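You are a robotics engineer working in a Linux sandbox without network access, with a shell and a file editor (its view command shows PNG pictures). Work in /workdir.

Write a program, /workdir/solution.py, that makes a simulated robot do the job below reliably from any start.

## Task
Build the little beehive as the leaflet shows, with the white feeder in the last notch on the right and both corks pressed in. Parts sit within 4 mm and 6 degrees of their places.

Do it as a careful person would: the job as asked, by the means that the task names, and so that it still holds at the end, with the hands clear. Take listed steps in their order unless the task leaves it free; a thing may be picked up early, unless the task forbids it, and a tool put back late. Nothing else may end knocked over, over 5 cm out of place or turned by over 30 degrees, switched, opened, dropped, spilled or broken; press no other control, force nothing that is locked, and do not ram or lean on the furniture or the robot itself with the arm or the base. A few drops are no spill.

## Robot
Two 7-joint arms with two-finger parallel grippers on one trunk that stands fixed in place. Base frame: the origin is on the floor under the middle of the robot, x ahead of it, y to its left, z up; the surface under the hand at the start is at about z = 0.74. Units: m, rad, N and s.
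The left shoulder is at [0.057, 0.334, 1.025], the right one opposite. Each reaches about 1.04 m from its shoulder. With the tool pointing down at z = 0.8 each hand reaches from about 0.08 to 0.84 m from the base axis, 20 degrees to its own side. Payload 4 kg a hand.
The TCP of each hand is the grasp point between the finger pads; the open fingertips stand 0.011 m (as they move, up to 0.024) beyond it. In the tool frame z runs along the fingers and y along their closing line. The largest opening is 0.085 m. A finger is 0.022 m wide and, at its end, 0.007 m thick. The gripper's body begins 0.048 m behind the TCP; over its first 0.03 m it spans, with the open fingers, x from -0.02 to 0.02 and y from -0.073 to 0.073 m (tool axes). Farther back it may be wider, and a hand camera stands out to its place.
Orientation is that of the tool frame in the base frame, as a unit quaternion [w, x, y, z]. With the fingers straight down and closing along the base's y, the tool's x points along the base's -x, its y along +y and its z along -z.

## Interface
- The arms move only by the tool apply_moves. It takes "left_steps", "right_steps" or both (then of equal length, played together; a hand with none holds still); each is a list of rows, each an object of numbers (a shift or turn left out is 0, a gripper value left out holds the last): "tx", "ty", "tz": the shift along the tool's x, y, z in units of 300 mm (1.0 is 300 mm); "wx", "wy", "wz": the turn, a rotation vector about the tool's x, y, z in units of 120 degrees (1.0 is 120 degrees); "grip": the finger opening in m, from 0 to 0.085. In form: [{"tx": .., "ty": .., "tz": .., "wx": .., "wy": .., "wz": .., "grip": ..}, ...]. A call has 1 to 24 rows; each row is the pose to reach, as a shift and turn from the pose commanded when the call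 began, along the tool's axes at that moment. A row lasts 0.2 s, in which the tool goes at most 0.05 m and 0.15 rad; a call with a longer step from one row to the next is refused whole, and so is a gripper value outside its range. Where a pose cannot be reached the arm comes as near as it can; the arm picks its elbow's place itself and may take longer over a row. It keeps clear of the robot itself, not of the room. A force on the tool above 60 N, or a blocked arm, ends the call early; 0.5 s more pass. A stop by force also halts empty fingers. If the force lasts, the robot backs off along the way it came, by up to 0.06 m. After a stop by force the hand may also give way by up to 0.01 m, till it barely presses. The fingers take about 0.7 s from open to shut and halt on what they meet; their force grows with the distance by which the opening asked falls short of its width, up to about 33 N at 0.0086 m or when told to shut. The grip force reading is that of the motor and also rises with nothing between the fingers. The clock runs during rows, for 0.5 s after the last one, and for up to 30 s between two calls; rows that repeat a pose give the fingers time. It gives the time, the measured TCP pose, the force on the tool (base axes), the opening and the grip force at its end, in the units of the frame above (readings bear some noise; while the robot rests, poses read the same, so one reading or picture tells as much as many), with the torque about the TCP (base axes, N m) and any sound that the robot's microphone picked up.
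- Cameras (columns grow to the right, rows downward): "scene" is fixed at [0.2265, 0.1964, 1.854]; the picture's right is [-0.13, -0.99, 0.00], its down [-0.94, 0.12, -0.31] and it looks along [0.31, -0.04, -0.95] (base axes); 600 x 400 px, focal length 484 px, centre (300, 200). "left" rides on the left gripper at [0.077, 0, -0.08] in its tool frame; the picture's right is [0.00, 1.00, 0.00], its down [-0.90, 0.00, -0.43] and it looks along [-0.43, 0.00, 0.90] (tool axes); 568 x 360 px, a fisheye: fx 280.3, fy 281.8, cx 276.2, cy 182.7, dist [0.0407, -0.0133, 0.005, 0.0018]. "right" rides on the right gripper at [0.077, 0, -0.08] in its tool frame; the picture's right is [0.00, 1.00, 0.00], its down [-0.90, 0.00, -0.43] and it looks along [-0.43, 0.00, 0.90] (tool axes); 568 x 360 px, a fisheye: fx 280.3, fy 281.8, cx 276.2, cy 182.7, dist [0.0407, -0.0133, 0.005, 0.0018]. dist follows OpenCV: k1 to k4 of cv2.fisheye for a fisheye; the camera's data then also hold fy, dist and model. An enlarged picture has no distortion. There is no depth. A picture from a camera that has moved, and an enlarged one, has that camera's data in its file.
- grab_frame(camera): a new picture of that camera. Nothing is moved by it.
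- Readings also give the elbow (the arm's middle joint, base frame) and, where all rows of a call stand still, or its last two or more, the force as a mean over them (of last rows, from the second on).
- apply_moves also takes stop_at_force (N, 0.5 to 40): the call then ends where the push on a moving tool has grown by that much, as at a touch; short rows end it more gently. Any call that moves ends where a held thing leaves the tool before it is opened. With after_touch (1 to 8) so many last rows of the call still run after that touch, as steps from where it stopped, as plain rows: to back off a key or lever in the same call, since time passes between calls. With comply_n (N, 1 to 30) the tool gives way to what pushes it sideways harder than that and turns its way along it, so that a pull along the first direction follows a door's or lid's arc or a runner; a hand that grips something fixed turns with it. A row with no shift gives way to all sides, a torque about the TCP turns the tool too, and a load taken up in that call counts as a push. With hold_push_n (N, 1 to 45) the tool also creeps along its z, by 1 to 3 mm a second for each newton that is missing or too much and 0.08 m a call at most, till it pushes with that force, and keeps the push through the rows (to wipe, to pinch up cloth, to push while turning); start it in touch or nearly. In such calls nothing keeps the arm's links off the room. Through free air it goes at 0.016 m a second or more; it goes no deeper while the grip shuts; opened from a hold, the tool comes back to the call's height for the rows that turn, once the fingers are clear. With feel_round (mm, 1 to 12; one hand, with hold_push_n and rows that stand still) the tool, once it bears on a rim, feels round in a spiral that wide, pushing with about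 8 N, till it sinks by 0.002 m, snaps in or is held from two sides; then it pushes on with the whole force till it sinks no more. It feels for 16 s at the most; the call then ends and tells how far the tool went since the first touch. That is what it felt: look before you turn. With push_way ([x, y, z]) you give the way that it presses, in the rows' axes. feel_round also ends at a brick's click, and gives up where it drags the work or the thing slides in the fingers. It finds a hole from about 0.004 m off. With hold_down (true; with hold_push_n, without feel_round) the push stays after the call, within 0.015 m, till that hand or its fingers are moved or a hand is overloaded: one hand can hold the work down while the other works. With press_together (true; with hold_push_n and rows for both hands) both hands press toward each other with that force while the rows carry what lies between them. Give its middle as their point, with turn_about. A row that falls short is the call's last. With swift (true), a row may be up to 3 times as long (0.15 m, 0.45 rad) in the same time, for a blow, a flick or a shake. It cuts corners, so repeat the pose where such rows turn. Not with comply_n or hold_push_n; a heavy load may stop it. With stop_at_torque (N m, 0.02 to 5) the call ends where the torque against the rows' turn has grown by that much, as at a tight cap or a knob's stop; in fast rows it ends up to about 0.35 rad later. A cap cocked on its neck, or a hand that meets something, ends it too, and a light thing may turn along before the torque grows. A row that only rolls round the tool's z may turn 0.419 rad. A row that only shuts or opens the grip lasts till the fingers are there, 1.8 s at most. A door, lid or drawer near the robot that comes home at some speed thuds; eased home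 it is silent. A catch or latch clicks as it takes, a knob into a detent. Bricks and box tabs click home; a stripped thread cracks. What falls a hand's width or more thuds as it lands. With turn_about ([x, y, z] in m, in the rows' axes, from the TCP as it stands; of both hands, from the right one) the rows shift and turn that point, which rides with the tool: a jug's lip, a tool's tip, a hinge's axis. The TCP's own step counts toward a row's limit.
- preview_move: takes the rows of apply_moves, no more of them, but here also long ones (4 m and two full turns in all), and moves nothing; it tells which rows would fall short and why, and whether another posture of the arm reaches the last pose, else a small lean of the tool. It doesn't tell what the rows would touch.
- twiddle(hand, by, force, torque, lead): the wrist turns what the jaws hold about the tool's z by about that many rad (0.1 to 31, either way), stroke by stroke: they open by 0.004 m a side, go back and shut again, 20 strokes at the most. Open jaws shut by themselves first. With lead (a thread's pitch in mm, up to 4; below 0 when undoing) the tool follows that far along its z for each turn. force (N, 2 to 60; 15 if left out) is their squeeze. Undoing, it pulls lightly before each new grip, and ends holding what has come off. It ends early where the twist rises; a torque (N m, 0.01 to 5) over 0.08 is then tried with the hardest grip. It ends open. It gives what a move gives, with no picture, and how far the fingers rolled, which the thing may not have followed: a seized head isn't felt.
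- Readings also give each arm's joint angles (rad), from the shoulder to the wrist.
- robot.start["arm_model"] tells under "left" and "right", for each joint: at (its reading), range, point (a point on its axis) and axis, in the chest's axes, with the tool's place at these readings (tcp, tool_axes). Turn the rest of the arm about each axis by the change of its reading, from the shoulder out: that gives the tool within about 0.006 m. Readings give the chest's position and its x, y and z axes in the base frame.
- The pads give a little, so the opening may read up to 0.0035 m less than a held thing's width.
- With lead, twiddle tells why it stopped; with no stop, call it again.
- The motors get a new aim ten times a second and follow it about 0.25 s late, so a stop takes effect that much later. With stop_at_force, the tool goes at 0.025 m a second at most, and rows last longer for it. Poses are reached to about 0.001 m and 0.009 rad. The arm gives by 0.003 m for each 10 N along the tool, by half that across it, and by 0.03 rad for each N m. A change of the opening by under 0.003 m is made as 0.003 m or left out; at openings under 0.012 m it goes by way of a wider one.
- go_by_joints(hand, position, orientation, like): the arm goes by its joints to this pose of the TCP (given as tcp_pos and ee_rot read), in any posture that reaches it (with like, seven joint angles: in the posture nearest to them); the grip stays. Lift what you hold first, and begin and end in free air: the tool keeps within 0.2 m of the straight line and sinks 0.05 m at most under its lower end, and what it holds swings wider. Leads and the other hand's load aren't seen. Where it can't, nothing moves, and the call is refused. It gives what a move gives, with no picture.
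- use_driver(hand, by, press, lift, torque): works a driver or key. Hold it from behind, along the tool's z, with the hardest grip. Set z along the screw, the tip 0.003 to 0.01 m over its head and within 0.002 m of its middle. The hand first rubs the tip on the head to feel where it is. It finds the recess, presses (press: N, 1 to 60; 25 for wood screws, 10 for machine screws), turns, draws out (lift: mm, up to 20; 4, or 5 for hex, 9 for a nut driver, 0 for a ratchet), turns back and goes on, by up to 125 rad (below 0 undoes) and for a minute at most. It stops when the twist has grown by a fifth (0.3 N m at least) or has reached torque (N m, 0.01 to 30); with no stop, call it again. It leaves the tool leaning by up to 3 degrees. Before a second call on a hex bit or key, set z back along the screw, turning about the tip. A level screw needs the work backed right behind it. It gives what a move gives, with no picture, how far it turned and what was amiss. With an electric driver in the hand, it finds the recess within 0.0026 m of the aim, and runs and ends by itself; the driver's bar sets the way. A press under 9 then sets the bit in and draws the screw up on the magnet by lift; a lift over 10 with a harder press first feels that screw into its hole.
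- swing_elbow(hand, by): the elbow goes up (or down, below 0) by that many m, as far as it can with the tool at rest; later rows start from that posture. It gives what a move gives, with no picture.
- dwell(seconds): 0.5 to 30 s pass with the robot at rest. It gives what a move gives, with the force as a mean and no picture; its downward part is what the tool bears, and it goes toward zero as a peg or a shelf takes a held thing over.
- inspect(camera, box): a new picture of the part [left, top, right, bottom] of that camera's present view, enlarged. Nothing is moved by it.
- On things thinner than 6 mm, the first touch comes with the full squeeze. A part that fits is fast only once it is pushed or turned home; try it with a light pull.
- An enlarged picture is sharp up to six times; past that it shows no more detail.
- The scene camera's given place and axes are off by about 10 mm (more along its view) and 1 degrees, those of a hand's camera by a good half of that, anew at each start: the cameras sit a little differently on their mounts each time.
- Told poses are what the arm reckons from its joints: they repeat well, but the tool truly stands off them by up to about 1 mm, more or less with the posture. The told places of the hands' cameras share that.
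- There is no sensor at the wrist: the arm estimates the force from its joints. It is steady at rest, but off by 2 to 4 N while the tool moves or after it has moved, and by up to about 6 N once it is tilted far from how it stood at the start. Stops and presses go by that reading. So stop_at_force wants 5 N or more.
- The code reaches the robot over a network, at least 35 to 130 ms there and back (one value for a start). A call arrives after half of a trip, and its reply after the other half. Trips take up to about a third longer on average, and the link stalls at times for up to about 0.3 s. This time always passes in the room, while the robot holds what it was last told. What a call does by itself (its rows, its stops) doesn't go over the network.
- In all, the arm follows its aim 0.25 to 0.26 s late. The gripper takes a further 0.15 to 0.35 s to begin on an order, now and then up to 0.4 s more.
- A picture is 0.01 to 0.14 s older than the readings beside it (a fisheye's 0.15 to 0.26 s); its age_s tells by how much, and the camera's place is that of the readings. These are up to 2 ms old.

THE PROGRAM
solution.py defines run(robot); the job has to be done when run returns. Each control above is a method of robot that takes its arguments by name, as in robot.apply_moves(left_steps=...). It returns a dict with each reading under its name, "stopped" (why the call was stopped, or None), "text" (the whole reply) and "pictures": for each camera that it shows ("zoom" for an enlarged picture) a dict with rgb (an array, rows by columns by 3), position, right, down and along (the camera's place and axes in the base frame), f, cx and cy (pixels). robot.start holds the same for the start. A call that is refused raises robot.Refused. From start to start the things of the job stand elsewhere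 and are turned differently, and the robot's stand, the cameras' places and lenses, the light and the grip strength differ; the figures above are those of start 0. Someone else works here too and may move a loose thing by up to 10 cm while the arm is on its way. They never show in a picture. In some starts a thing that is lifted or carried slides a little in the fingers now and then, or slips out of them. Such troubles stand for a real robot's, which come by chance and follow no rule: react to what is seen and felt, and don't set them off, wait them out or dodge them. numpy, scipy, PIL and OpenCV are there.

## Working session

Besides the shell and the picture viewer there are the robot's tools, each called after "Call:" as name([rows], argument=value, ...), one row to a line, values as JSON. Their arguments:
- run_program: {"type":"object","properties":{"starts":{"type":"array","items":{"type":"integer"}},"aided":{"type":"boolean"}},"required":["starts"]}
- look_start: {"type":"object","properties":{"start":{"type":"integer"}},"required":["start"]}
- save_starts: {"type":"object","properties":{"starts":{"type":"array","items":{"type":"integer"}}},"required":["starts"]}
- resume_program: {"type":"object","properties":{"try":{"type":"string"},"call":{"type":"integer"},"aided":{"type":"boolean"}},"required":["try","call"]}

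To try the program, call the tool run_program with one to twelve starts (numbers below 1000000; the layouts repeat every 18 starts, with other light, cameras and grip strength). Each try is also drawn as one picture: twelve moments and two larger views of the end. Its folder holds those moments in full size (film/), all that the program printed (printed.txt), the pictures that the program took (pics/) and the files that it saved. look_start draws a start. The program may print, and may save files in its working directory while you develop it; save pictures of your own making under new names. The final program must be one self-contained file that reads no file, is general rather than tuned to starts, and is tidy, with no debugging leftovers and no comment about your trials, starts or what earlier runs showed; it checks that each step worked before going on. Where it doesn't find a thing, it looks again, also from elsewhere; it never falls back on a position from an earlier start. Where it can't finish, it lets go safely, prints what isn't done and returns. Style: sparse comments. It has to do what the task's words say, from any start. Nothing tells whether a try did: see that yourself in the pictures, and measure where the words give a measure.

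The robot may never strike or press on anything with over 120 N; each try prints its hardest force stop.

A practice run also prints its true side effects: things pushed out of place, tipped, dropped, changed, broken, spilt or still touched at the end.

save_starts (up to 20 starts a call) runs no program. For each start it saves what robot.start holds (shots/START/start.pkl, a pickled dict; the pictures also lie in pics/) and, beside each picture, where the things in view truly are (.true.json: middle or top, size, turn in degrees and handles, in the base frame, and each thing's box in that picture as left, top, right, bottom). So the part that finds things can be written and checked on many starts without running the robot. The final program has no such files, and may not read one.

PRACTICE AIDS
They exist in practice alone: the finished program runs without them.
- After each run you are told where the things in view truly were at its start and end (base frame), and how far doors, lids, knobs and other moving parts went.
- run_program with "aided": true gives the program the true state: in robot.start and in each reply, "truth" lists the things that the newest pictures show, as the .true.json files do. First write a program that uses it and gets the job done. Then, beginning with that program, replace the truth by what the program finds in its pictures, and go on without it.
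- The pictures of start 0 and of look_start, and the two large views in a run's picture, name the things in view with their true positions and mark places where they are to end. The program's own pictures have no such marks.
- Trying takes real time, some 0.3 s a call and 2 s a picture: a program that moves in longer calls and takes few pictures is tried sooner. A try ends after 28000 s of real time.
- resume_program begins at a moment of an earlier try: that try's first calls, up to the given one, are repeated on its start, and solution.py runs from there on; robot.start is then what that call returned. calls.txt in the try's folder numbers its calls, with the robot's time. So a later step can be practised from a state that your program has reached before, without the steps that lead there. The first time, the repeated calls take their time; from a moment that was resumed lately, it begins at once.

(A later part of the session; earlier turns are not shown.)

```bash
cd /workdir && cat src/f_bench.py src/d_find.py
```

```text
# ---------------------------------------------------------------- the bench

LOOKOUTS = {"left": ((0.2, 0.62), (0.5, 0.62), (0.74, 0.52), (0.76, 0.28), (0.52, 0.4), (0.33, 0.36), (0.22, 0.12),
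                     (0.42, 0.08), (0.62, 0.12)),
            "right": ((0.28, -0.54), (0.56, -0.5), (0.46, -0.3), (0.28, -0.16), (0.66, -0.14))}
TABLE_TOP = Body("table", pose(EZ * TABLE), Shape(block(OTHER, (-300, 1300), 1000, (-100, 0)), pitch=0))
OPEN = 0.085


class Bench:
    """The two arms, and what their cameras have shown of the things on the table."""

    def __init__(self, robot):
        readings = dict(robot.start)
        self.arms = [Arm(robot, readings, name) for name in HANDS]
        self.things, self.hive, self.spots, self.recounted = [], [], [], False
        self.clutter = TABLE_TOP.put(pose(EZ * (TABLE + 0.16)))

    def other(self, arm):
        return self.arms[arm is self.arms[0]]

    def loose(self, kind):
        return [b for b in self.things if b.kind == kind and b not in self.hive]

    def without(self, *bodies):
        return [b for b in self.things if b not in bodies]

    def robot_parts(self, arm):
        other = self.other(arm)
        return [arm.column, other.column, *other.bodies(other.rest)]

    def park(self, arm):
        if np.abs(arm.joints - arm.rest)[:6].max() > 0.45:
            arm.travel(arm.forward(arm.rest)[0], [TABLE_TOP, self.clutter, *self.things])

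    def go(self, arm, T, part=None):
        self.park(self.other(arm))
        load = part and part.put(inv(arm.pose) @ part.T)
        arm.travel(T, [TABLE_TOP, self.clutter, *self.robot_parts(arm), *self.without(part)], load)

    def look(self, arm):
        return arm.look(self.other(arm).bodies(self.other(arm).joints))

    def look_from(self, arm, spots):
        views = []
        for spot in spots:
            eye = np.array([*spot, 1.2])
            R = arm.facing(eye, 0.35)
            T = pose(eye - R @ LENS, R)
            if arm.solve(T) is not None and room(hand_at(T, OPEN), [self.clutter, *self.robot_parts(arm)]) > 0.04:
                self.go(arm, T)
                views.append(self.look(arm))
        return views

    def rolled_views(self, arm, floor):
        R = arm.facing(floor[:3, 3], 0.25)
        q = arm.solve(pose(floor[:3, 3] - 0.25 * R[:, 2], R))
        views = []
        for q[6] in (2.1, 0.7, -0.7, -2.1):
            self.go(arm, arm.forward(q)[0])
            views.append(self.look(arm))
        return views

    def survey(self):
        """Calibrates both cameras on the floor and finds everything on the table."""
        views, floor = [], None
        for arm in self.arms:
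            for shift in ((0, 0), (0.04, -0.06), (-0.03, 0.06)):
                own = self.look_from(arm, np.add(LOOKOUTS[arm.name], shift))
                arm.camera.balance([v.rgb for v in own])
                floor = find_floor(own) if floor is None else floor
                rolled = [] if floor is None else self.rolled_views(arm, floor)
                floor = calibrate(arm.camera, rolled, own, floor) if rolled else None
                keep("camera", arm.name, arm.camera.mount, arm.camera.cast, floor)  # DEV
                if floor is not None:
                    break
            else:
                raise Trouble("the floor was not found")
            views += own + rolled
        search_all(views, self.things)
        self.hive = self.loose("floor")
        if self.missing():
            views = self.recount(views=views)
        self.clutter, self.spots = survey_ground(views, self.things)
        keep("ground", list(zip(self.clutter.shape.lo, self.clutter.shape.hi, self.clutter.shape.colours)), self.spots)  # DEV

    def missing(self):
        return [kind for kind, count in COUNTS.items() if sum(b.kind == kind for b in self.things) < count]

    def forget_absent(self, views):
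        """Drops the loose things that the pictures show not to be where they were."""
        gone = [b for b in self.without(*self.hive) if absent(b, views, self.without(b))]
        note("absent", [b.kind for b in gone]) if gone else None  # DEV
        self.things = self.without(*gone)
        return gone

    def find_hive(self, views):
        if not self.hive:
            return
        whole, rest = joined(self.hive), self.without(*self.hive)
        if absent(whole, views, rest) or len(best_views(whole, views, rest, 3)) == 3:
            found = [whole] if settle(whole, views, rest).quality > SEEN else search("floor", 1, views, rest, whole.shape)
            if found:
                carry(self.hive, found[0].T)

    def audit(self, views):
        """Strikes parts that have been knocked out of their places off the hive's list."""
        for part in self.hive[1:]:
            others = self.without(part)
            shown = best_views(part, views, others, 3)
            if len(shown) < 3 or quality(part, shown, others) > SEEN:
                continue
            seen = settle(part.put(part.T), views, others, 1.5, True)
            note("audit", part.kind, quality(part, shown, others), seen.quality, gap(seen.T, part.T))  # DEV
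            if seen.quality > SURE and apart(seen.T, part.T, 0.0035, 0.07) and not clashes(seen, others):
                part.T = seen.T
                self.hive.remove(part)
            elif part.kind in ("post", "cork") and absent(part, shown, others):
                self.hive.remove(part)
                self.things.remove(part)

    def measure_hive(self, arm, tool):
        """Measures the hive with an empty hand, for a part that will hide it."""
        self.go(arm, backed(tool, 0.04))
        whole = joined(self.hive)
        if settle(whole, [self.look(arm)], self.without(*self.hive), 0.3).quality < SEEN - 0.1:
            self.recount(whole.middle)
            raise Trouble("the hive is not where it was")
        note("hive", whole.quality, *shown(whole.T, self.hive[0].T))  # DEV
        carry(self.hive, whole.T)

    def find_anew(self, part, near=None, *poses):
        self.things, self.hive = self.without(part), [b for b in self.hive if b is not part]
        self.recount(part.middle if near is None else near, hints=[part, *map(part.put, poses)])

    def recount(self, near=None, views=(), hints=()):
        """Looks anew for what has moved or is missing: round a point first, then from all over."""
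        rounds = [[(arm, np.add(LOOKOUTS[arm.name], shift)) for arm in self.arms] for shift in ((0.04, 0.07), (-0.04, -0.07))]
        if near is not None:
            ring = near[:2] + np.array([(-0.16, 0), (-0.03, 0.14), (0.1, 0.02), (-0.03, -0.14), (-0.02, 0)])
            rounds.insert(0, [(self.arms[int(near[1] < -0.05)], ring)])
        views, self.recounted = list(views), True
        for arm, spots in itertools.chain(*rounds):
            views += self.look_from(arm, spots)
            self.forget_absent(views)
            self.find_hive(views)
            search_all(views, self.things, self.hive, hints)
            self.hive = self.hive or self.loose("floor")
            if not self.missing():
                self.audit(views)
            note("recount", self.missing())  # DEV
            keep("scene", [(b.kind, b.T) for b in self.things])  # DEV
            if not self.missing():
                break
        return views


# ---------------------------------------------------------------- finding the things

COUNTS = {"floor": 1, "roof": 1, "screen": 1, "stand": 1, "feeder": 1, "frame": 5, "front": 1, "rack": 1, "back": 1,
          "side": 2, "strip": 1, "gate": 1, "post": 4, "cork": 2}
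WALLS, HANGERS, FIXTURES = ("side", "back", "front"), ("frame", "feeder"), ("stand", "rack", "strip")
HOLDS = [*(("stand", kind, at(x, 0, 96)) for kind in HANGERS for x in range(-100, 101, 40)),
         *(("rack", kind, at(0, y, 6)) for kind in WALLS for y in (-75, -25, 25, 75)),
         *(("strip", "post", at(x, 0, 30)) for x in STRIP_SOCKETS),
         ("strip", "gate", at(STRIP_SLOT - 1.55, 0, 8, PI / 2))]
LEVEL = (0.005, 0.005, 0.001, 0.004, 0.004, 0.05)
FREE = (0.005, 0.005, 0.005, 0.08, 0.08, 0.08)
CLOSE, SEEN, SURE = 0.4, 0.48, 0.66


def spins(count, span=2 * PI, tilt=(0, 0, 0)):
    return [rot(EZ * span * k / count) @ rot(tilt) for k in range(count)]


def resting(shape, rotations, height=0):
    return [pose(np.r_[-(R @ shape.middle)[:2], TABLE + height * MM - (shape.corners @ R[2]).min()], R) for R in rotations]


def usual_rests(kind, shape):
    rotations = {"post": spins(6, PI / 2) + spins(30, PI, EX * PI / 2), "cork": spins(1), "floor": spins(90),
                 "gate": spins(24, tilt=-EX * PI / 2) + spins(24, tilt=EX * 1.29) + spins(24, tilt=EY * PI / 2),
                 "stand": spins(90)}.get(kind, spins(45, PI))
    return resting(shape, rotations, 6 if kind in WALLS else 16 if kind in HANGERS else 0)


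def odd_rests(kind, shape):
    if kind == "cork":
        tumbles = spins(1) + spins(12, tilt=EX) + spins(12, tilt=EX * PI / 2) + spins(1, tilt=EX * PI)
        return resting(shape, tumbles) + resting(shape, spins(1), RIDGE)
    if kind not in ("post", "gate"):
        return []
    leans = [R @ roll for tilt in np.arange(0.17, 1.6, 0.17) for R in spins(int(30 * np.sin(tilt)), tilt=EX * tilt)
             for roll in (spins(2, PI / 2) if kind == "post" else spins(2))]
    return resting(shape, leans) + resting(shape, spins(30, tilt=EX * PI / 2), DECK)


def guesses(kind, known):
    """Poses that follow from a known holder, or from the things in it."""
    return ([b.T @ T for holder, part, T in HOLDS if part == kind for b in known if b.kind == holder]
            + [levelled(b.T @ inv(T))
               for holder, part, T in HOLDS if holder == kind != "strip" for b in known if b.kind == part])


def look_alikes(body):
    """Poses in which the body has much the same outline."""
    def about(R, *point):
        return at(*point) @ pose(R=R) @ inv(at(*point))
    flip = rot(EX * PI)
    if body.kind == "post":
        turns = [F @ pose(R=R) for F in (np.eye(4), about(flip, 0, 0, 60), about(flip, 0, 0, 53)) for R in spins(4)]
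    elif body.kind == "gate":
        turns = [about(F @ R, 0, -1.5, 34) for F in (np.eye(3), flip) for R in spins(2)]
    elif body.kind == "side":
        turns = [about(flip if body.T[2, 2] < 0 else np.eye(3), 0, 0, 50)]
    elif body.kind in WALLS and body.T[2, 2] < 0.9:
        turns = [about(F @ R, 0, 0, 50) for F in (np.eye(3), flip) for R in spins(1 + (body.kind == "front"))]
    else:
        turns = [pose(R=R) for R in spins(2 if body.kind in ("floor", "front", "strip", "stand") else 1)]
    return [shifted(body.T @ T, EZ * (body.bottom - body.put(body.T @ T).bottom)) for T in turns]


def belief_in(body, free=False):
    if free:
        return Belief(body, FREE)
    if body.kind in WALLS:
        return Belief(body, (0.005, 0.005, 0.001, 0.08, 0.004, 0.05), body.T[:3, :3], body.T[:3, 3])
    return Belief(body, (0.005, 0.005, 0.001, 0.02, 0.02, 0.08) if body.kind in ("post", "gate") else LEVEL)


def nearby(body, others, far=0.12):
    return [b for b in others if b is not body and norm(b.middle - body.middle) < b.shape.radius + body.shape.radius + far]


def telltale(body, views, others):
    """How well the pictures bear out the landing board, which tells the floor's front from its back."""
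    if body.kind != "floor":
        return 0.0
    points = apply(body.T, SHAPES["floor"].face[SHAPES["floor"].tint == YELLOW])
    votes = np.concatenate([v.tinted(points[None], YELLOW)[0][v.sees(points, [body, *others])] for v in views])
    return (votes - 0.3).sum() / (len(votes) + 10)


def first_tries(body, free):
    """Poses to start a fit from, where one start can lead astray."""
    if body.kind == "cork":
        place = np.r_[body.middle[:2], body.bottom - TABLE]
        return [body.T] + [shifted(T, place) for T in odd_rests("cork", body.shape)[:-1]] * free
    twist = 0.07 * EX if body.kind in WALLS else 0.5 * EZ if free or body.kind == "post" and body.T[2, 2] > 0.9 else None
    return [body.T] if twist is None else [body.T, body.T @ turn(twist), body.T @ turn(-twist)]


def unrolled(T, before):
    """A round body's pose, rolled so that its x axis is level, or as it was before if the body stands on end."""
    z = T[:3, 2]
    x = unit(np.cross(EZ if abs(z[2]) < 0.94 else before[:3, 1], z))
    return pose(T[:3, 3], np.c_[x, np.cross(z, x), z])


def settle(body, views, others, wide=1.0, free=False):
    """Brings a rough pose onto the pictures, and picks the best of its look-alikes."""
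    near = nearby(body, others)
    views = best_views(body, views, near, 5)
    shift, swing = wide * max(0.004, 0.06 * body.shape.radius), wide * np.clip(0.006 / body.shape.radius, 0.05, 0.15)
    spread = np.array([shift, shift, 0, 0.07 * (body.kind in WALLS), 0, swing])
    if free:
        spread = np.array([shift, shift, shift, swing, swing, 0.25])
    elif body.kind == "post" and body.T[2, 2] > 0.9:
        spread[5] = 0.25
    trials = {}
    for start in first_tries(body, free):
        if any(trial.quality > SURE + 0.06 for trial in trials):
            break
        rough, axes = body.put(start), start[:3, :3] if free else rot(EZ * yaw_of(start))
        polish(rough, views, near, spread, axes, first=900)
        poses = look_alikes(rough) if quality(rough, views, near) > 0.2 else []
        for trial in map(body.put, poses):
            if len(poses) > 1:
                polish(trial, views, near, 0.4 * spread, axes, rounds=3)
            fit([belief_in(trial, free)], views, near, (2.5, 1.5, 1.2))
            marks = evidence(trial, views, near)
            trial.quality = marks.sum() / (len(marks) + 8)
            trials[trial] = (marks + 0.4 * telltale(trial, views, near) - 0.4).sum()
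    best = max(trials, key=lambda t: (t.quality > CLOSE, trials[t]), default=body.put(body.T))
    body.T, body.quality = unrolled(best.T, body.T) if body.kind == "cork" else best.T, best.quality
    if free and body.kind == "cork" and body.T[2, 2] > 0.75 and body.bottom < TABLE + 0.012:
        # On the table, a cork cannot stay slightly tilted.
        body.T = levelled(pose(body.middle, body.T[:3, :3]))
        return settle(body, views, others, 0.6)
    return body


def absent(body, views, others):
    """Whether the pictures show other colours where the body should be."""
    votes = [view.tinted(apply(body.T, body.shape.face[None, rows]), body.shape.tint[rows])[0]
             for view in views for rows in [view.faces_of(body, others)] if len(rows) > 15]
    return bool(votes) and np.concatenate(votes).mean() < 0.5 and quality(body, views, others) < 0.25


def clashes(body, others):
    points = thin(body.shape.face - 0.002 * body.shape.normal, 150)
    points = apply(body.T, points[points[:, 2] > 0.01] if body.kind == "cork" else points)
    for other in nearby(body, others, 0):
        local = apply(inv(other.T), points)
        alike = other.kind == body.kind or {other.kind, body.kind} <= {*WALLS} or {other.kind, body.kind} <= {*HANGERS}
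        if alike and (np.abs(local - other.shape.middle) < other.shape.half).all(1).mean() > 0.15:
            return True
        if other.shape.inside(local).mean() > 0.15:
            return True
    return body.bottom < TABLE - 0.005


def fallen(kind, views, known):
    """The likeliest poses of a part that may have come to rest anyhow."""
    shape = SHAPES[kind]
    poses = Wireframe(views, known, np.bitwise_or.reduce(shape.tint)).propose(shape, 400)
    trials = list(itertools.islice((Body(kind, T) for T in poses if not clashes(Body(kind, T), known)), 50))
    for trial in trials:
        near = nearby(trial, known)
        trial.quality = quality(trial, best_views(trial, views, near, 3), near)
    best = []
    for trial in sorted(trials, key=lambda t: -t.quality):
        if trial.quality > 0.25 and all(norm(trial.middle - other.middle) > 3 * MM for other in best):
            best.append(trial)
    return [trial.T for trial in best[:6]]


def search(kind, count, views, known, shape=None, hints=()):
    """Finds up to count more things of a kind among the known ones."""
    shape, trials = shape or SHAPES[kind], []

    def chosen(least):
        found = []
        for trial in sorted(trials, key=lambda t: -t.quality):
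            if trial.quality > least and len(found) < count and not clashes(trial, found):
                found.append(trial)
        return found

    def attempt(poses, wide=1.0, free=False):
        for T in poses:
            trial, others = Body(kind, T, shape), known + chosen(SURE)
            if len(chosen(SURE)) < count and not clashes(trial, others if wide < 1 else chosen(SURE)):
                if not clashes(settle(trial, views, others, wide, free), others):
                    trials.append(trial)
    attempt([b.T for b in hints if b.kind == kind] + guesses(kind, known), 0.6)
    for rests, free in ((usual_rests(kind, shape), False), (odd_rests(kind, shape), True)):
        if rests and len(chosen(SURE)) < count:
            space = ColourSpace(views, known + chosen(SURE), set(shape.tint.tolist()))
            attempt(space.propose(shape, rests, 2 * (count - len(chosen(SURE))) + 3), free=free)
    if len(chosen(SEEN + 0.08)) < count and kind not in ("floor", "cork", *FIXTURES):
        attempt(fallen(kind, views, known + chosen(SEEN + 0.08)), 0.6, True)
    note("search", kind, [round(float(t.quality), 2) for t in trials if t.quality])  # DEV
    return chosen(SEEN)


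def align(views, known, built):
    """Evens out the arms' small errors between the pictures."""
    sure = [belief_in(b) for b in known if b.quality > SEEN and b.kind not in ("post", "gate") and b not in built]
    fit(sure, views, known, (3, 2, 1.5, 1.2), {view: (0.0015, 0.003) for view in views})


def search_all(views, known, built=(), hints=()):
    """Adds what the pictures show of the missing things to the known ones."""
    def missing(kind):
        return COUNTS[kind] - sum(b.kind == kind for b in known)
    for kind in [*COUNTS, "rack", "stand", *WALLS, *HANGERS]:
        if kind == "stand" and missing(kind) and missing("frame") == 5 and missing("feeder"):
            hung = [Body("frame" if x < 100 else "feeder", at(x, 0, 96)) for x in range(-100, 101, 40)]
            load = [Body(kind, np.eye(4)), *hung]
            for stand in search(kind, 1, views, known, Group(load)):
                carry(load, stand.T)
                known += load
                for body in hung:
                    if settle(body, views, known, 0.3).quality < SEEN:
                        known.remove(body)
        if kind in ("front", "gate"):
            align(views, known, built)
        if missing(kind):
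            known += search(kind, missing(kind), views, known, hints=hints)


def survey_ground(views, known):
    """Blocks round whatever else stands on or behind the table, and spots well inside the table's rim."""
    space = ColourSpace(views, known, {TOP, ANY}, 0.008)
    solid = (space.share[TOP][:5].mean(0) < 0.22) & (space.share[ANY][:5].min(0) > 0.5) & (space.inland > 0.01)
    for body in known:
        local = apply(inv(body.T), space.spots(solid)) - body.shape.middle
        solid[solid] = (np.abs(local) > body.shape.half + 0.015).any(1)
    patches, count = ndimage.label(ndimage.binary_closing(ndimage.binary_opening(solid, np.ones((3, 3))), np.ones((7, 7))))
    boxes = block(OTHER, (space.spots(space.inland > 0)[:, 0].max() / MM + 10, 1400), 1000, (0, 350))
    for k in range(count):
        x, y, _ = space.spots(patches == k + 1).T / MM
        if np.ptp(y) < 220 or x.min() < np.median([b.middle[0] for b in known]) + 0.1:
            boxes += block(OTHER, (x.min() - 15, x.max() + 15), (y.min() - 15, y.max() + 15), (0, 150))
            continue
        # The wide one is the leaflet, which leans back.
        for row, step in itertools.product(np.arange(y.min(), y.max() + 30, 60), range(5)):
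            foot = x[np.abs(y - row) < 40].min()
            boxes += block(OTHER, (foot + 30 * step, 1400), around(row, 30), (0, 55 * (step + 1)))
    lattice = np.zeros(solid.shape, bool)
    lattice[::4, ::4] = True
    return Body("clutter", pose(EZ * TABLE), Shape(boxes, pitch=0)), space.spots(lattice & (space.inland > 0.08))


def floor_in(view, T):
    """The floor's pose in the camera's own frame, if this picture shows it well."""
    body = Body("floor", T)
    if view.sees(apply(T, thin(body.shape.face, 80)), []).mean() < 0.55:
        return None
    polish(body, [view], [], [0.009, 0.009, 0.004, 0, 0, 0.03], rounds=6, first=900)
    fit([Belief(body, [0.02] * 6)], [view], reaches=(4, 3, 2, 1.5, 1, 1))
    return inv(view.T) @ body.T if quality(body, [view]) > 0.55 else None


def find_floor(views):
    """A rough pose of the floor, from pictures whose cameras are not yet calibrated."""
    for T in ColourSpace(views, [], {WOOD, YELLOW}).propose(SHAPES["floor"], usual_rests("floor", SHAPES["floor"]), 3):
        for view in best_views(Body("floor", T), views, [], 3):
            seen = floor_in(view, T)
            if seen is not None:
                return max(look_alikes(Body("floor", view.T @ seen)), key=lambda P: telltale(Body("floor", P), views, []))
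    return None


def calibrate(camera, rolled, others, floor):
    """Learns the camera's mount from pictures of the floor; those in rolled differ only by a roll of the wrist."""
    rolled, others = ([(v.told, T) for v in group for T in [floor_in(v, floor)] if T is not None]
                      for group in (rolled, others))
    if len(rolled) < 2:
        return None

    def unpack(x):
        return (pose(x[:3], rot(x[3:6])), pose([x[6], x[7], TABLE], rot(EZ * x[8])), pose(x[9:12], rot(x[12:])))

    def misfit(x):
        mount, place, sag = unpack(x)
        errors = [x[:6] / 0.01, x[9:] / np.repeat([0.001, 0.003], 3)]
        for group, seen_at, doubt in ((rolled, place @ sag, (0.0002, 0.0015)), (others, place, (0.0015, 0.004))):
            for told, T in group:
                D = inv(seen_at) @ told @ mount @ T
                errors.append(np.r_[D[:3, 3], rotvec(D)] / np.repeat(doubt, 3))
        return np.concatenate(errors)
    start = np.r_[np.zeros(6), floor[:2, 3], yaw_of(floor), np.zeros(6)]
    result = least_squares(misfit, start, loss="soft_l1", x_scale=0.001)
    camera.mount, place, _ = unpack(result.x)
    note("calibrated", len(rolled), len(others), (result.x * 1000).round(1), result.fun.std().round(2))  # DEV
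    return place
```

```bash
cd /workdir && cat src/b2_kit.py; cat lg.sh; cat build.sh; cat src/z_dev.py; cat dev.py | head -120
```

```text
CORNERS = ((1, 1), (-1, 1), (-1, -1), (1, -1))
NOTCHES = (-70, -42, -14, 14, 42, 70)
DECK, RIDGE = 26, 156
STRIP_SOCKETS, STRIP_SLOT = (-120, -58, 4, 66), 124


def kit():
    teeth = [(around(x, 6.8), 7, (90, 101)) for x in NOTCHES]
    sockets = [(around(97 * a, 8.35), around(68 * b, 8.35), (11, 27)) for a, b in CORNERS]
    grooves = [((-16, -8), (-3.5, 9.5), 200), ((-3.5, 9.5), (-16, -8), 200)]
    slots = [(99, around(y, 6.9), (6, 40)) for y in (-75, -25, 25, 75)]

    def hanger(colour, holes=()):
        ends = [((6 * a, 12 * a), (64 * b, 78 * b), 20) for a, b in CORNERS]
        return block(colour, 11, 77, (-9, 0), [*ends, *holes]) + block(colour, 5.9, 15.8, (0, 16.5))

    def disc(r, z):
        return [box for a in (0.3, PI / 4, PI / 2 - 0.3) for box in block(WOOD, r * np.cos(a), r * np.sin(a), z)]
    return {
        "floor": Shape(block(WOOD, 118, 89, (0, DECK), [(56, 36, (20.5, 27)), (46, 26.5, 30), *sockets])
                       + block(YELLOW, 46, (-125, -89), (10, 18))),
        "screen": Shape(block(WHITE, 54.9, 35, (0, 3.9)) + block(WHITE, 21.1, 5.5, (3.9, 16.8)), pitch=2),
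        "post": Shape(block(WOOD, 15, 15, (0, 120), grooves) + block(WOOD, 8, 8, (-14, 0)), pitch=2),
        "side": Shape(block(GREEN, 59.4, 6, (0, 100)), pitch=2),
        "back": Shape(block(GREEN, 88.4, 6, (0, 100), teeth)),
        "front": Shape(block(YELLOW, 88.4, 6, (0, 100), [*teeth, (16, 7, (4, 16))])
                       + block(YELLOW | WOOD | WHITE, 29, (-12, -6), (4, 33.5), [(18, 20, 40), (23.2, 10, 40)])),
        "gate": Shape(block(RED, 22.5, (-3, 0), (0, 68), [(around(x, 3.5), 9, (5.5, 14.4)) for x in (-11, 0, 11)])
                      + block(RED, 8.95, (-17.3, -3), (51.5, 67.5)), pitch=1.5),
        "frame": Shape(hanger(WOOD) + block(WOOD, 7.7, 50, (-80, -9), [(9, 44, (-74, 0))])
                       + block(YELLOW, 2, 44, (-74, -9))),
        "feeder": Shape(hanger(WHITE, [(6.8, (20 * s, 43 * s), 30) for s in (1, -1)]) + block(WHITE, 10.5, 50, (-80, -9))),
        "roof": Shape(block(GREEN, 122, 93, (0, 34), [(114, 85, 24)]) + block(WOOD, 40, 8, (34, 54.5)),
                      rings=[(70 * s, 34 * s, 34, 10.3) for s in (1, -1)]),
        "cork": Shape(disc(8.6, (0, 2)) + disc(9.6, (2, 9.3)) + disc(14.8, (9.3, 20)) + disc(12.7, (20, 21.8)), pitch=2,
                      rings=[(0, 0, 0, 8.8), (0, 0, 9.4, 15), (0, 0, 20.1, 15), (0, 0, 21.9, 13.1)], faint_above=21,
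                      drums=[(4, 9.8), (7, 10), (11, 15), (14.7, 15), (18.4, 15)]),
        "strip": Shape(block(WOOD, 145, 30, (0, 30), [*((around(x, 8.7), 8.7, (15, 31)) for x in STRIP_SOCKETS),
                                                      (around(STRIP_SLOT, 2.1), 23.2, (8, 31))])),
        "rack": Shape(block(WOOD, 55, 96, (0, 30), [(35, 99, 40), *slots]) + block(WOOD, 35, 58, (0, 6), [(40, 42, 9)])),
        "stand": Shape(block(WOOD, 125, 76, (0, 90), [(130, 66, (10, 99))])),
    }


SHAPES = kit()


def fingertip(opening):
    """How far the fingertips stand beyond the TCP."""
    return np.sqrt(0.05715 ** 2 - (opening / 2 - 0.005) ** 2) - 0.0322


@lru_cache(None)
def hand_shape(opening_mm, camera):
    half, tip = opening_mm / 2, fingertip(opening_mm * MM) / MM
    boxes = block(OTHER, 20, 43, (-100, -47)) + block(OTHER, 38, 38, (-300, -100))
    if camera:
        boxes += (block(OTHER, (-56, 96), 16, (-120, -80), [((-34, 60), 20, (-100, 0))])
                  + block(OTHER, (38, 80), 45, (-165, -132)) + block(OTHER, 50, 50, (-360, -250)))
    for s in (1, -1):
        boxes += (block(OTHER, 11, (s * half, s * (half + 7)), (tip - 38, tip - 2))
                  + block(OTHER, 9, (s * half, s * (half + 7)), (tip - 2, tip))
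                  + block(OTHER, 7.5, (s * (half + 7), s * (half + 13)), (tip - 38, tip - 6))
                  + block(OTHER, 18, (s * half, s * (half + 16)), (-50, tip - 38))
                  + block(OTHER, 15, (s * (half + 16), s * (half + 34)), (tip - 56, tip - 41))
                  + block(OTHER, 15, (s * (half + 16), s * (0.66 * half + 47)), (tip - 72, tip - 56))
                  + block(OTHER, 15, (s * 40, s * (0.27 * half + 62)), (-95, tip - 72)))
    shape = Shape(boxes, pitch=0)
    skin, slack = [], []
    for lo, hi in zip(shape.lo, shape.hi):
        pitch, extra = (0.006, 0) if hi[2] > -0.01 else (0.011, 0.002) if hi[2] > -0.09 else (0.02, 0.008)
        grid = np.stack(np.meshgrid(*[np.linspace(l, h, int((h - l) / pitch) + 2) for l, h in zip(lo, hi)]), -1)
        skin.append(grid[((grid == lo) | (grid == hi)).any(-1)])
        slack += [extra] * len(skin[-1])
    shape.skin, shape.slack = np.vstack(skin), np.array(slack)
    return shape


def hand_at(T, opening, camera=True):
    return Body("hand", T, hand_shape(round(opening / MM), camera))


#!/bin/bash
# lg.sh RUN : compact job list (plain good jobs are left out)
for d in runs/*$1*; do echo "== $d"; grep -E '^(JOB|SITS|TROUBLE|RETRY|FOUND|absent|recount|DRAG|SLID|CRASH|REFUSED|pressed|SOUND|   #[0-9]* pic)' $d/log.txt | awk '/ pic /{p=$3; next} /^JOB/{printf "; %s@%s", $2, p+1; for(i=3;i<=NF;i++) if($i=="to") printf ">%s", $(i+1); next} /^SITS/{if($3>2.2||$4<0.62) printf " sits(%s,q%s)", $3,$4; next} /^SLID/{gsub(/[][]/," "); printf " slid(%.0f,%.0f,%.0f°)",$3,$5,$7; next} /^RETRY/{printf " RETRY(%.0f)",$3*1000; next} /^pressed/{printf " pressed(%s,%s)",$2,$3; next} /^SOUND.*snap/{next} {printf " |%s", $0}' | sed 's/>floor//g; s/stand 0.00//'; echo; done
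#!/bin/bash
# build.sh dev|final [modules]
mode=$1; shift
mods=${@:-a_base b_shapes b2_kit c_fit d_find e_arm f_bench g_plan h_build}
if [ $mode = dev ]; then (for m in $mods z_dev; do cat src/$m.py; done) > solution.py
else (for m in $mods; do cat src/$m.py; done) | grep -v '# DEV' > solution.py; fi
python3 -m py_compile solution.py && wc -l solution.py
import pickle as _pk
np.set_printoptions(precision=3, suppress=True, linewidth=220, legacy="1.25")
_LOG = open("log.txt", "w"); _KEEP = open("keep.pkl", "wb"); _N = {"pic": 0, "call": 0, "t": time.time()}
def note(*a): print(*a, file=_LOG, flush=True)
def keep(*a): _pk.dump((_N["pic"] - 1, *a), _KEEP); _KEEP.flush()
def trace(arm, control, arguments, reply):
    _N["call"] += 1
    if control == "inspect":
        _N["pic"] += 1
        keep("view", arm.name, arm.pose, arm.opening, reply.get("truth"))
        note(f"   #{_N['call']} pic {_N['pic'] - 1}")
        return
    odd = [f"{k}={str(v)[:90]}" for k, v in reply.items() if "reach" in k]
    if reply.get("heard"): note("SOUND", repr(reply["heard"]))
    rows = arguments.get(arm.name + "_steps", [{}])
    what = "jgo" if control == "go_by_joints" else f"grip {rows[0]['grip']:.3f}" if "grip" in rows[0] else "move" + "".join(f" {k[:9]}={v}" for k, v in arguments.items() if "steps" not in k and "way" not in k)
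    note(f"   #{_N['call']} {reply['clock']:.0f}s/{time.time() - _N['t']:.0f} {arm.name[0]} {what}", (arm.pose[:3, 3] * 1000).round(1), "F", arm.force, "o", arm.opening,
         *(["q", arm.joints.round(2)] if what == "jgo" else []), *(["STOP", reply["stopped"][:60]] if reply["stopped"] else []), *odd)
def shown(A, B): return ((A[:3, 3] - B[:3, 3]) * 1000).round(1), np.degrees(rotvec(A @ inv(B))).round(1)
_run = run
def run(robot):
    try: _run(robot)
    except Exception:
        import traceback; note("CRASH", traceback.format_exc()); raise
import pickle,glob,sys,json,os
os.environ['OMP_NUM_THREADS']=os.environ['OPENBLAS_NUM_THREADS']='1'
VERB=True
def note(*a):
    if VERB: print(*a)
def keep(*a): pass
def trace(*a): pass
for _n in['a_base','b_shapes','b2_kit','c_fit','d_find','e_arm','f_bench','g_plan','h_build']:
    if os.path.exists(f'src/{_n}.py'): exec(compile(open(f'src/{_n}.py').read(),f'src/{_n}.py','exec'))
cv2.setNumThreads(1)
_m=open('meas.py').read(); exec(_m[_m.index('def bundle'):_m.index('def rests')])
np.set_printoptions(precision=2,suppress=True,linewidth=200,legacy='1.25')
def load(run):
    L=pickle.load(open(glob.glob(f'runs/{run}/log.pkl')[0],'rb')); cams={h:Camera() for h in HANDS}
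    L=[l for l in L if l['h']!='scene']
    for h in cams:
        if any(l['h']==h for l in L): cams[h].balance([l['pic']['rgb'] for l in L if l['h']==h])
    return L,[View(l['pic'],cams[l['h']],[hand_at(pose(*l['pose']),l['st'][l['h']+'_opening'],False)]) for l in L],cams
class Run:
    def __init__(s,name):
        s.dir=sorted(glob.glob(f'runs/*{name}'))[-1]; s.K=[]; f=open(s.dir+'/keep.pkl','rb')
        while True:
            try: s.K.append(pickle.load(f))
            except EOFError: break
        s.cams={h:Camera() for h in HANDS}; s.meta=[k for k in s.K if k[1]=='view']
        for k in s.K:
            if k[1]=='camera': s.cams[k[2]].mount,s.cams[k[2]].cast=k[3:5]
        s.files=sorted(glob.glob(s.dir+'/pics/*_zoom.png'),key=lambda f:int(os.path.basename(f).split('_')[0]))
    def view(s,i):
        p=json.load(open(s.files[i][:-3]+'json')); p['rgb']=cv2.imread(s.files[i])[:,:,::-1].copy(); m=s.meta[i]
        v=View(p,s.cams[m[2]],[hand_at(m[3],m[4],False)]); v.tool=m[3]; return v
def dataset(l):
    if l in(1,4,6,12,14,17):
        L,V,cams=load(f'007_start{l}'); M=pickle.load(open('mounts.pkl','rb'))
        for h in cams: cams[h].mount=M[l][h]
        return V
    r=Run(f'011_start{108+l}'); return [r.view(i) for i in range(21)]
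def drawb(v,bodies):
    im=v.rgb.copy()
    for b in bodies:
        P=apply(b.T,b.shape.edge)
        for u in v.project(P[v.sees(P,bodies)]): cv2.circle(im,tuple((u*16).round().astype(int)),10,(0,0,255),-1,cv2.LINE_AA,4)
    return im
def truth(s):
    T={}
    for c in['scene','left','right']:
        for t in json.load(open(f'shots/{s%18}/pics/000_{c}.true.json'))['things']: T[(t['name'],tuple(t['centre']))]=t
    return list(T.values())
NAMES={'hive floor':'floor','floor screen':'screen','corner post':'post','hive side':'side','hive back':'back','hive front':'front','entrance gate':'gate','comb frame':'frame'}
PAL=np.array([[120,60,60],[230,200,150],[0,160,0],[255,220,0],[255,0,0],[255,255,255],[0,0,0],[0,200,255],[255,0,255]],np.uint8)
def topview(bodies,n=0.33,spots=()):
    im=np.full((int(1000*n),int(1400*n),3),255,np.uint8)
    P=lambda p:np.c_[(0.75-p[:,1]),(1.1-p[:,0])]*1000*n
    for p in P(np.array(spots).reshape(-1,3)): im[int(p[1])%im.shape[0],int(p[0])%im.shape[1]]=0
    boxes=[(c[:,2].max(),c,col,b.kind) for b in bodies for c,col in zip(apply(b.T,b.shape.corners),b.shape.colours)]
    for z,c,col,k in sorted(boxes,key=lambda x:x[0]):
        g=int(220-(z-TABLE)*500); rgb={WOOD:(220,180,120),GREEN:(0,140,0),YELLOW:(240,200,0),RED:(255,0,0),WHITE:(170,220,255)}.get(col,(g,g,g))
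        if k in('post','cork'): rgb=(130,60,0)
        cv2.fillConvexPoly(im,cv2.convexHull(P(c).round().astype(np.int32)),rgb)
    return im
def scene(s):
    K,cl,spots=pickle.load(open(f'v/known{s}.pkl','rb'))
    return [Body(k,T) for k,T in K],Body('clutter',pose(EZ*TABLE),Shape(cl,pitch=0)),spots
import types
def bench_at(run,pic=1e9):
    r=Run(run); s=int(r.dir.split('start')[-1]); b=Bench(types.SimpleNamespace(start=pickle.load(open(f'shots/{s%18}/start.pkl','rb'))))
    b.things=[Body(k,T) for k,T in [k for k in r.K if k[1]=='scene' and k[0]<=pic][-1][2]]
    g=[k for k in r.K if k[1]=='ground'][-1]; b.clutter=Body('clutter',pose(EZ*TABLE),Shape(g[2],pitch=0)); b.spots=g[3]
    b.hive=b.loose('floor')
    for kind in SLOTS:
        if any(x.kind==SLOTS[kind][0] for x in b.hive): b.hive+=[p for sl in empty_slots(kind,b.hive) for p in b.loose(kind) if gap(p.T,sl[0].aim())[0]<0.004]
    return r,b
def wrap(a): return (a + np.pi) % (2 * np.pi) - np.pi
def zoom(v,b,size=190,others=()):
    c=v.project(b.middle+b.T[:3,2]*0.0); k=568/size; M=np.array([[k,0,284-k*c[0]],[0,k,284-k*c[1]]]); im=cv2.warpAffine(v.rgb,M,(568,568),flags=cv2.INTER_CUBIC)
    P=apply(b.T,b.shape.edge)
    for u in v.project(P[v.sees(P,[b,*others])]): cv2.circle(im,tuple(((M@np.r_[u,1])*16).round().astype(int)),16,(0,0,255),-1,cv2.LINE_AA,4)
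    return im
```

```bash
cd /workdir && for d in runs/024_*; do echo "== $d"; awk '/^JOB roof/{f=1} /^JOB cork/{f=0} f' $d/log.txt | grep -E '^(JOB|spot|hive|SITS|RETRY|TROUBLE|SLID|   held|   down)' | head -14 | cut -c1-150; done
```

```text
== runs/024_start216
JOB roof [ 0.66  -0.249  0.767] to floor right 1.3 0.016 [15. 15.]
hive 0.7147041127246933 [-0.3 -0.9 -0.7] [ 0.   0.3 -0.4]
spot roof 0.92 [-1.1  0.7 -0.5] [ 0.  -0.2  0.1]
spot roof 0.9 [-0.3  0.2  0.1] [-0.1  0.   0. ]
SLID roof [-1.2 -0.4  3.7] [ 0.1 -0.1  0.2]
   held 0.77 [-0.3  0.6 -3.9] [ 0.2  0.1 -0.2] off [-0.3  1.3 52.9] [ 0.4 -0.1 -0.1]
SLID roof [ 1.  -0.4 -4. ] [-0.2  0.5  0.2]
   held 0.79 [0.6 0.3 4.2] [-0.1 -0.5 -0.2] off [ 0.5  0.7 36.5] [ 0.1 -0.4 -0.2]
   held 0.86 [ 0.1 -0.  -0.4] [-0.2 -0.  -0.2] off [ 0.3 -0.  26.2] [-0.4  0.1 -0.3]
   held 0.84 [-0.2  0.2  0.3] [0. 0. 0.] off [ 0.2 -0.  26.2] [-0.3  0.1  0.2]
   held 0.85 [ 0.2 -0.  -0.3] [-0. -0. -0.] off [-0.2 -0.  16. ] [ 0.1 -0.1  0.2]
   held 0.85 [-0.2 -0.2 -0.6] [-0.  0. -0.] off [ 0.1 -0.   4.6] [ 0.1 -0.1  0.2]
   down -1.4664399885947477
   held 0.86 [0.1 0.2 0.9] [-0.  -0.   0.1] off [ 0.6 -0.3 -0.6] [-0.2 -0.4  0.2]
== runs/024_start217
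JOB roof [ 0.629 -0.206  0.767] to floor right 1.3 0.016 [15. 15.]
hive 0.6757642518610079 [ 0.  -2.1 -0.1] [-0.5 -0.  -0.2]
spot roof 0.9 [ 0.1  1.8 -0.6] [-0.2 -0.1  0.1]
spot roof 0.87 [-0.1 -0.1  0.4] [ 0.1 -0.1 -0.1]
   held 0.79 [0.6 0.6 0.2] [ 0.1 -0.1 -0.2] off [ 0.   0.5 54.1] [-0.  -0.1 -0.1]
   held 0.8 [-0.1 -0.2  0.2] [-0.   0.1 -0.1] off [ 0.3  0.4 32.9] [-0.  -0.  -0.2]
   held 0.81 [-0.3 -0.  -0.2] [0.1 0.1 0.1] off [-0.2  0.2 26.9] [ 0.1  0.  -0.1]
   held 0.81 [ 0.4 -0.2 -0.1] [-0.1 -0.1 -0.1] off [ 0.1  0.4 15.4] [-0.  -0.  -0.2]
   held 0.79 [ 0.1 -0.1 -0.9] [-0.1  0.   0. ] off [-0.1  0.5  4.6] [-0.   0.   0.3]
   down -2.659857740366922
   held 0.81 [-0.2  0.2  0.8] [ 0.1 -0.1 -0. ] off [ 0.1  1.1 -1.9] [ 0.5 -0.   0.3]
SITS roof 2.3 0.9 1174.5 [ 0.1  1.  -2.1] [ 0.3 -0.   0.5]
== runs/024_start219
JOB roof [ 0.634 -0.347  0.767] to floor right 1.2 0.016 [0. 0.]
hive 0.7307809040804892 [-0.3 -0.9 -0.2] [-0.3  0.1  0.2]
spot roof 0.9 [-0.2  0.9 -1. ] [-0.2 -0.1 -0.3]
spot roof 0.87 [-0.1 -0.1  0.2] [-0.1 -0.1  0. ]
   held 0.73 [ 0.8 -0.2  0.1] [ 0.  -0.2 -0.3] off [ 0.8  0.4 54. ] [ 0.2 -0.  -0.4]
   held 0.77 [0.  0.1 0.1] [ 0.1 -0.  -0. ] off [-0.1 -0.3 32.7] [-0.2  0.  -0.1]
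   held 0.76 [ 0.  -0.  -0.1] [-0.  0.  0.] off [-0.1 -0.2 26.9] [-0.2  0.1 -0.1]
   held 0.76 [-0.  -0.   0.3] [-0.  0. -0.] off [ 0.4 -0.1 15.5] [-0.2  0.1 -0.1]
   held 0.74 [ 0.1  0.  -0.1] [-0.  -0.   0.1] off [0.1 0.1 5. ] [-0.2  0.  -0. ]
   down -0.4522991542020849
   held 0.73 [-0.2 -0.2  0.1] [ 0. -0. -0.] off [ 0.3  0.3 -0.3] [ 0.1 -0.1 -0. ]
SITS roof 1.1 0.89 1243.0 [ 0.5  0.6 -0.8] [ 0.2 -0.1  0.2]
== runs/024_start220
JOB roof [ 0.657 -0.257  0.766] to floor right 1.8 0.016 [30. 30.]
hive 0.7055450016335756 [ 1.1 -0.5 -0.8] [-0.2 -0.  -0. ]
spot roof 0.92 [ 0.5 -0.5 -0.1] [-0.1 -0.3  0.1]
spot roof 0.93 [-0.5  0.4 -0.3] [-0.  0.  0.]
   held 0.89 [-0.5 -0.7 -0.4] [0.1 0.1 0.2] off [-0.4 -0.4 54.3] [0.  0.1 0.2]
   held 0.9 [0.8 0.3 0.7] [-0.1 -0.   0.1] off [ 0.6  0.8 33.4] [ 0.1  0.  -0.2]
   held 0.9 [-0.4 -0.   0.2] [-0.  0. -0.] off [-0.7 -0.5 26.8] [ 0.1  0.1 -0.2]
   held 0.9 [ 0.2  0.1 -0.2] [ 0.1 -0.1 -0. ] off [ 0.2  0.7 26.7] [ 0.1  0.1 -0.2]
   held 0.91 [ 0.  -0.  -0.3] [0.  0.1 0. ] off [-0.4 -0.3 26.9] [-0.   0.1  0.3]
   held 0.91 [-0.1 -0.1  0. ] [-0. -0.  0.] off [-0.5 -0.3 26.9] [-0.   0.1  0.3]
   held 0.9 [0.3 0.2 0.4] [ 0. -0.  0.] off [ 0.8  0.1 16.3] [-0.   0.1  0.3]
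   held 0.9 [-0.4 -0.3  0.5] [-0.  0. -0.] off [-0.  -0.3  5.2] [-0.1  0.  -0.2]
   down -0.9147507887520279
   held 0.9 [-0.1  0.3 -0.4] [ 0.1  0.  -0. ] off [ 0.2  0.3 -1.3] [ 0.1 -0.  -0.2]
== runs/024_start222
JOB roof [ 0.589 -0.252  0.767] to floor right 1.1 0.016 [0. 0.]
hive 0.7234214389537776 [-0.2 -0.7  0.2] [-0.4 -0.   0.1]
spot roof 0.91 [ 0.1  1.4 -0.7] [-0.1 -0.3 -0. ]
spot roof 0.88 [0.2 0.  0.4] [-0.1 -0.1 -0. ]
   held 0.8 [ 0.2 -0.1 -1.7] [-0.   0.2 -0.1] off [ 0.2  0.3 53.6] [ 0.1  0.  -0.1]
   held 0.8 [0.3 0.1 1.8] [ 0.1 -0.2 -0.1] off [ 0.5  0.  33.8] [-0.1  0.  -0.2]
   held 0.78 [0.4 0.  0.1] [-0.  -0.1  0. ] off [ 0.4  0.4 26.4] [-0.1 -0.1 -0.2]
   held 0.79 [-1.   0.3  0. ] [0.  0.1 0. ] off [-1.1 -0.2 26.7] [-0.1  0.1  0.3]
   held 0.8 [ 0.7 -0.2 -0.3] [ 0.  -0.1 -0. ] off [ 0.6  0.  26.6] [-0.   0.   0.3]
   held 0.8 [ 0.  -0.1 -0.4] [-0.  0.  0.] off [ 0.6  0.1 26.6] [-0.   0.   0.3]
   held 0.79 [-0.4  0.2  0.5] [-0.   0.1 -0. ] off [-0.4 -0.1 16.3] [-0.1  0.1 -0.2]
   held 0.79 [ 0.3 -0.1 -0.5] [ 0. -0.  0.] off [-0.  -0.2  4.6] [-0.1  0.1 -0.2]
   down -2.0763314054327298
   held 0.77 [0.2 0.  0.3] [ 0.1 -0.1 -0. ] off [ 0.7  0.1 -1.7] [ 0.3 -0.2 -0.3]
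== runs/024_start224
JOB roof [ 0.624 -0.345  0.767] to floor right 1.2 0.016 [0. 0.]
hive 0.7204327576151243 [-0.1 -0.7 -0.1] [-0.3  0.1  0.1]
spot roof 0.89 [-0.5  1.2 -0.9] [-0.1 -0.3  0.1]
spot roof 0.49 [-4.2 -8.8  0.4] [-0.   0.1 -1.9]
SLID roof [-5.7  0.6  0.6] [-0.2 -4.8  0. ]
   held 0.56 [-0.8 10.8 -0.4] [ 4.8  0.2 -0. ] off [-0.8 11.4 55.3] [5.  0.2 0. ]
   held 0.5 [0.7 0.1 2.4] [ 0.  -0.2 -0. ] off [ 1.1  0.7 56. ] [-0.2 -0.4 -0.1]
   held 0.49 [-0.2  0.  -0. ] [0.  0.1 0. ] off [-0.   0.4 32.7] [ 0.1  0.2 -0.1]
   held 0.51 [-0. -0. -0.] [0. 0. 0.] off [-0.2 -0.5 26.5] [ 0.1  0.2 -0.1]
   held 0.51 [0. 0. 0.] [-0.  0.  0.] off [ 0.5 -0.6 27. ] [-0.2 -0.3 -0.1]
   held 0.52 [ 0. -0. -0.] [-0.  -0.1 -0. ] off [ 0.4 -0.5 26.8] [-0.2 -0.2 -0.1]
   held 0.52 [-0.2  0.  -0.1] [0.  0.1 0. ] off [ 0.4 -0.4 26.8] [-0.2 -0.2 -0.1]
   held 0.53 [ 0.1  0.1 -0.4] [ 0.  -0.1 -0. ] off [ 0.2  1.1 18.8] [ 0.9  0.1 -0.1]
RETRY roof 0.015638880274252198
== runs/024_start225
JOB roof [ 0.574 -0.298  0.767] to floor right 1.2 0.016 [0. 0.]
hive 0.7135839830400952 [ 0.3 -0.8 -0.9] [-0.1  0.1  0. ]
spot roof 0.91 [-0.8 -0.2 -0.3] [-0.1 -0.   0.2]
spot roof 0.87 [ 0.2 -0.   0.3] [-0. -0.  0.]
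   held 0.77 [ 0.1 -0.3 -1.8] [-0.1 -0.2 -0.2] off [ 0.6  0.2 53.8] [ 0.3 -0.2 -0.4]
   held 0.77 [0.1 0.5 2.1] [ 0.1 -0.   0. ] off [ 0.7  0.2 34.2] [ 0.1 -0.2  0.1]
   held 0.78 [-0.1 -0.4 -1.9] [-0.1  0.2 -0.1] off [-0.2 -0.6 25.5] [ 0.1 -0.1  0. ]
   held 0.78 [0.1 0.2 1.2] [ 0.1 -0.2  0.1] off [ 0.4  0.2 28.1] [-0.3 -0.   0.1]
   held 0.76 [0.2 0.1 0.7] [ 0. -0. -0.] off [ 0.2 -0.7 27.3] [-0.3 -0.1  0.1]
   held 0.77 [ 0.   0.1 -0.4] [ 0.  0. -0.] off [-0.  -0.6 26.1] [-0.3 -0.   0.1]
   held 0.77 [-0.2  0.   0.1] [0. 0. 0.] off [-0.7 -0.  16.1] [ 0.   0.2 -0.2]
   held 0.76 [0.4 0.1 0.5] [-0.  -0.1 -0.1] off [-0.3 -0.1  4.9] [ 0.   0.2 -0.3]
   down 0.10956413574847446
   held 0.75 [-0.3 -0.  -0.7] [-0.  0.  0.] off [ 0.2 -0.2 -0.6] [-0.  -0.1 -0.2]
== runs/024_start227
JOB roof [ 0.566 -0.206  0.767] to floor right 1.2 0.016 [0. 0.]
hive 0.6806212558232931 [ 0.4 -0.3 -0.1] [-0.2  0.1  0.1]
spot roof 0.89 [-0.2  1.3 -0.5] [-0.1 -0.3  0.2]
spot roof 0.63 [ 6.6 -7.1 -0.1] [-0.   0.   1.6]
SLID roof [-1.2  0.8  2.5] [ 0.  -3.9 -0. ]
   held 0.56 [-0.   5.3 -2.3] [ 3.8 -0.5  0. ] off [-0.1  5.2 51.3] [ 3.7 -0.4  0. ]
   held 0.56 [ 0.4 -0.1  0.2] [ 0.  -0.1  0. ] off [ 0.   0.2 54.2] [-0.1 -0.1  0.1]
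   held 0.58 [-0.3 -0.1 -1.9] [-0.   0.1 -0. ] off [ 0.4 -0.5 32.2] [-0.1 -0.1  0.1]
   held 0.53 [-0.3  0.1  1.4] [0.  0.1 0. ] off [ 0.4 -0.2 28. ] [-0.1 -0.1  0.1]
   held 0.56 [ 0.4 -0.1 -0.3] [-0.  -0.1  0. ] off [-0.3  0.  27.1] [-0.1 -0.1  0.2]
   held 0.56 [-0.2  0.  -0.3] [ 0.  0. -0.] off [-0.3  0.  26.9] [-0.1 -0.1  0.1]
   held 0.54 [-0.2  0.   0. ] [ 0.  0. -0.] off [ 0.7  0.  27.1] [-0.1 -0.1  0.1]
SLID roof [ 6.7 -0.1  1.5] [ 0.  -3.8 -0.1]
   held 0.63 [-0.2 -2.6 -0.1] [ 3.8 -0.5  0.1] off [-0.1 -2.  16.6] [ 4.1 -0.6 -0.3]
== runs/024_start228
JOB roof [ 0.576 -0.367  0.766] to floor right 1.1 0.016 [0. 0.]
hive 0.6958745395873556 [-0.3 -0.4 -1. ] [-0.3  0.1 -0.1]
spot roof 0.88 [-0.8  0.   0.3] [-0.1 -0.  -0. ]
spot roof 0.86 [0.3 0.1 0.3] [-0.  -0.1  0. ]
   held 0.79 [-0.3  0.1  0.2] [-0.1 -0.1 -0.2] off [-0.5 -0.4 54.5] [-0.2 -0.  -0.5]
   held 0.75 [-0.   0.2  0.4] [ 0.  0. -0.] off [-0.2 -0.2 32.6] [-0.2 -0.   0.2]
   held 0.76 [-0.1 -0.1 -0.4] [ 0.   0.  -0.1] off [ 0.3  0.  26.7] [-0.1 -0.1  0. ]
   held 0.78 [0.  0.1 0.2] [ 0. -0.  0.] off [ 0.6  0.1 16.1] [-0.2 -0.   0.1]
   held 0.76 [ 0.1 -0.2 -0.1] [-0.   0.1 -0.1] off [ 0.2 -0.3  5. ] [-0.2 -0.   0.1]
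   down -1.2311893043355226
   held 0.73 [-0.1  0.3  0.2] [ 0.  -0.   0.1] off [-0.1  0.  -1. ] [ 0.  -0.1  0.2]
SITS roof 1.4 0.89 1191.9 [-0.1  0.1 -1.4] [0.2 0.  0.2]
== runs/024_start230
JOB roof [ 0.587 -0.184  0.766] to floor right 1.3 0.016 [15. 15.]
hive 0.6881453119892735 [-0.1 -1.2 -0.2] [ 0.  -0.2 -0.5]
spot roof 0.92 [-0.6  0.5  0.4] [-0.  -0.3 -0.2]
spot roof 0.89 [-0.1  0.1  0.2] [-0.2 -0.  -0. ]
   held 0.7 [-0.3 -0.3  0.6] [-0.   0.1 -0.2] off [-0.7 -0.3 54. ] [-0.   0.2 -0.3]
   held 0.76 [-0.6 -0.3 -0.5] [-0.1  0.1 -0.2] off [-0.2 -0.3 33.1] [-0.1  0.2 -0.5]
   held 0.82 [-0.2  0.1 -0.3] [-0.1  0.  -0.2] off [-0.5  0.1 33. ] [-0.1  0.3 -0.1]
   held 0.82 [-0.3  0.1  0.2] [-0.   0.  -0.1] off [ 0.1  0.1 27.4] [ 0.  -0.1 -0.2]
   held 0.83 [ 0.  -0.4  0.1] [-0.1 -0.  -0.1] off [ 0.3 -0.  26.5] [-0.  -0.2  0.2]
   held 0.84 [-0.   0.1  0.1] [-0. -0. -0.] off [ 0.2  0.1 26.7] [-0.  -0.2  0.2]
   held 0.84 [0.  0.  0.1] [-0. -0. -0.] off [ 0.3  0.1 26.7] [-0.  -0.3  0.2]
   held 0.86 [ 0.1  0.2 -0.1] [ 0.  -0.1 -0. ] off [ 0.4 -0.1 15.9] [-0.  -0.2  0.1]
   held 0.86 [-0.   0.3  0.1] [ 0. -0. -0.] off [-0.3  0.4  5.2] [0.3 0.  0.1]
   down -1.1885041428605359
```

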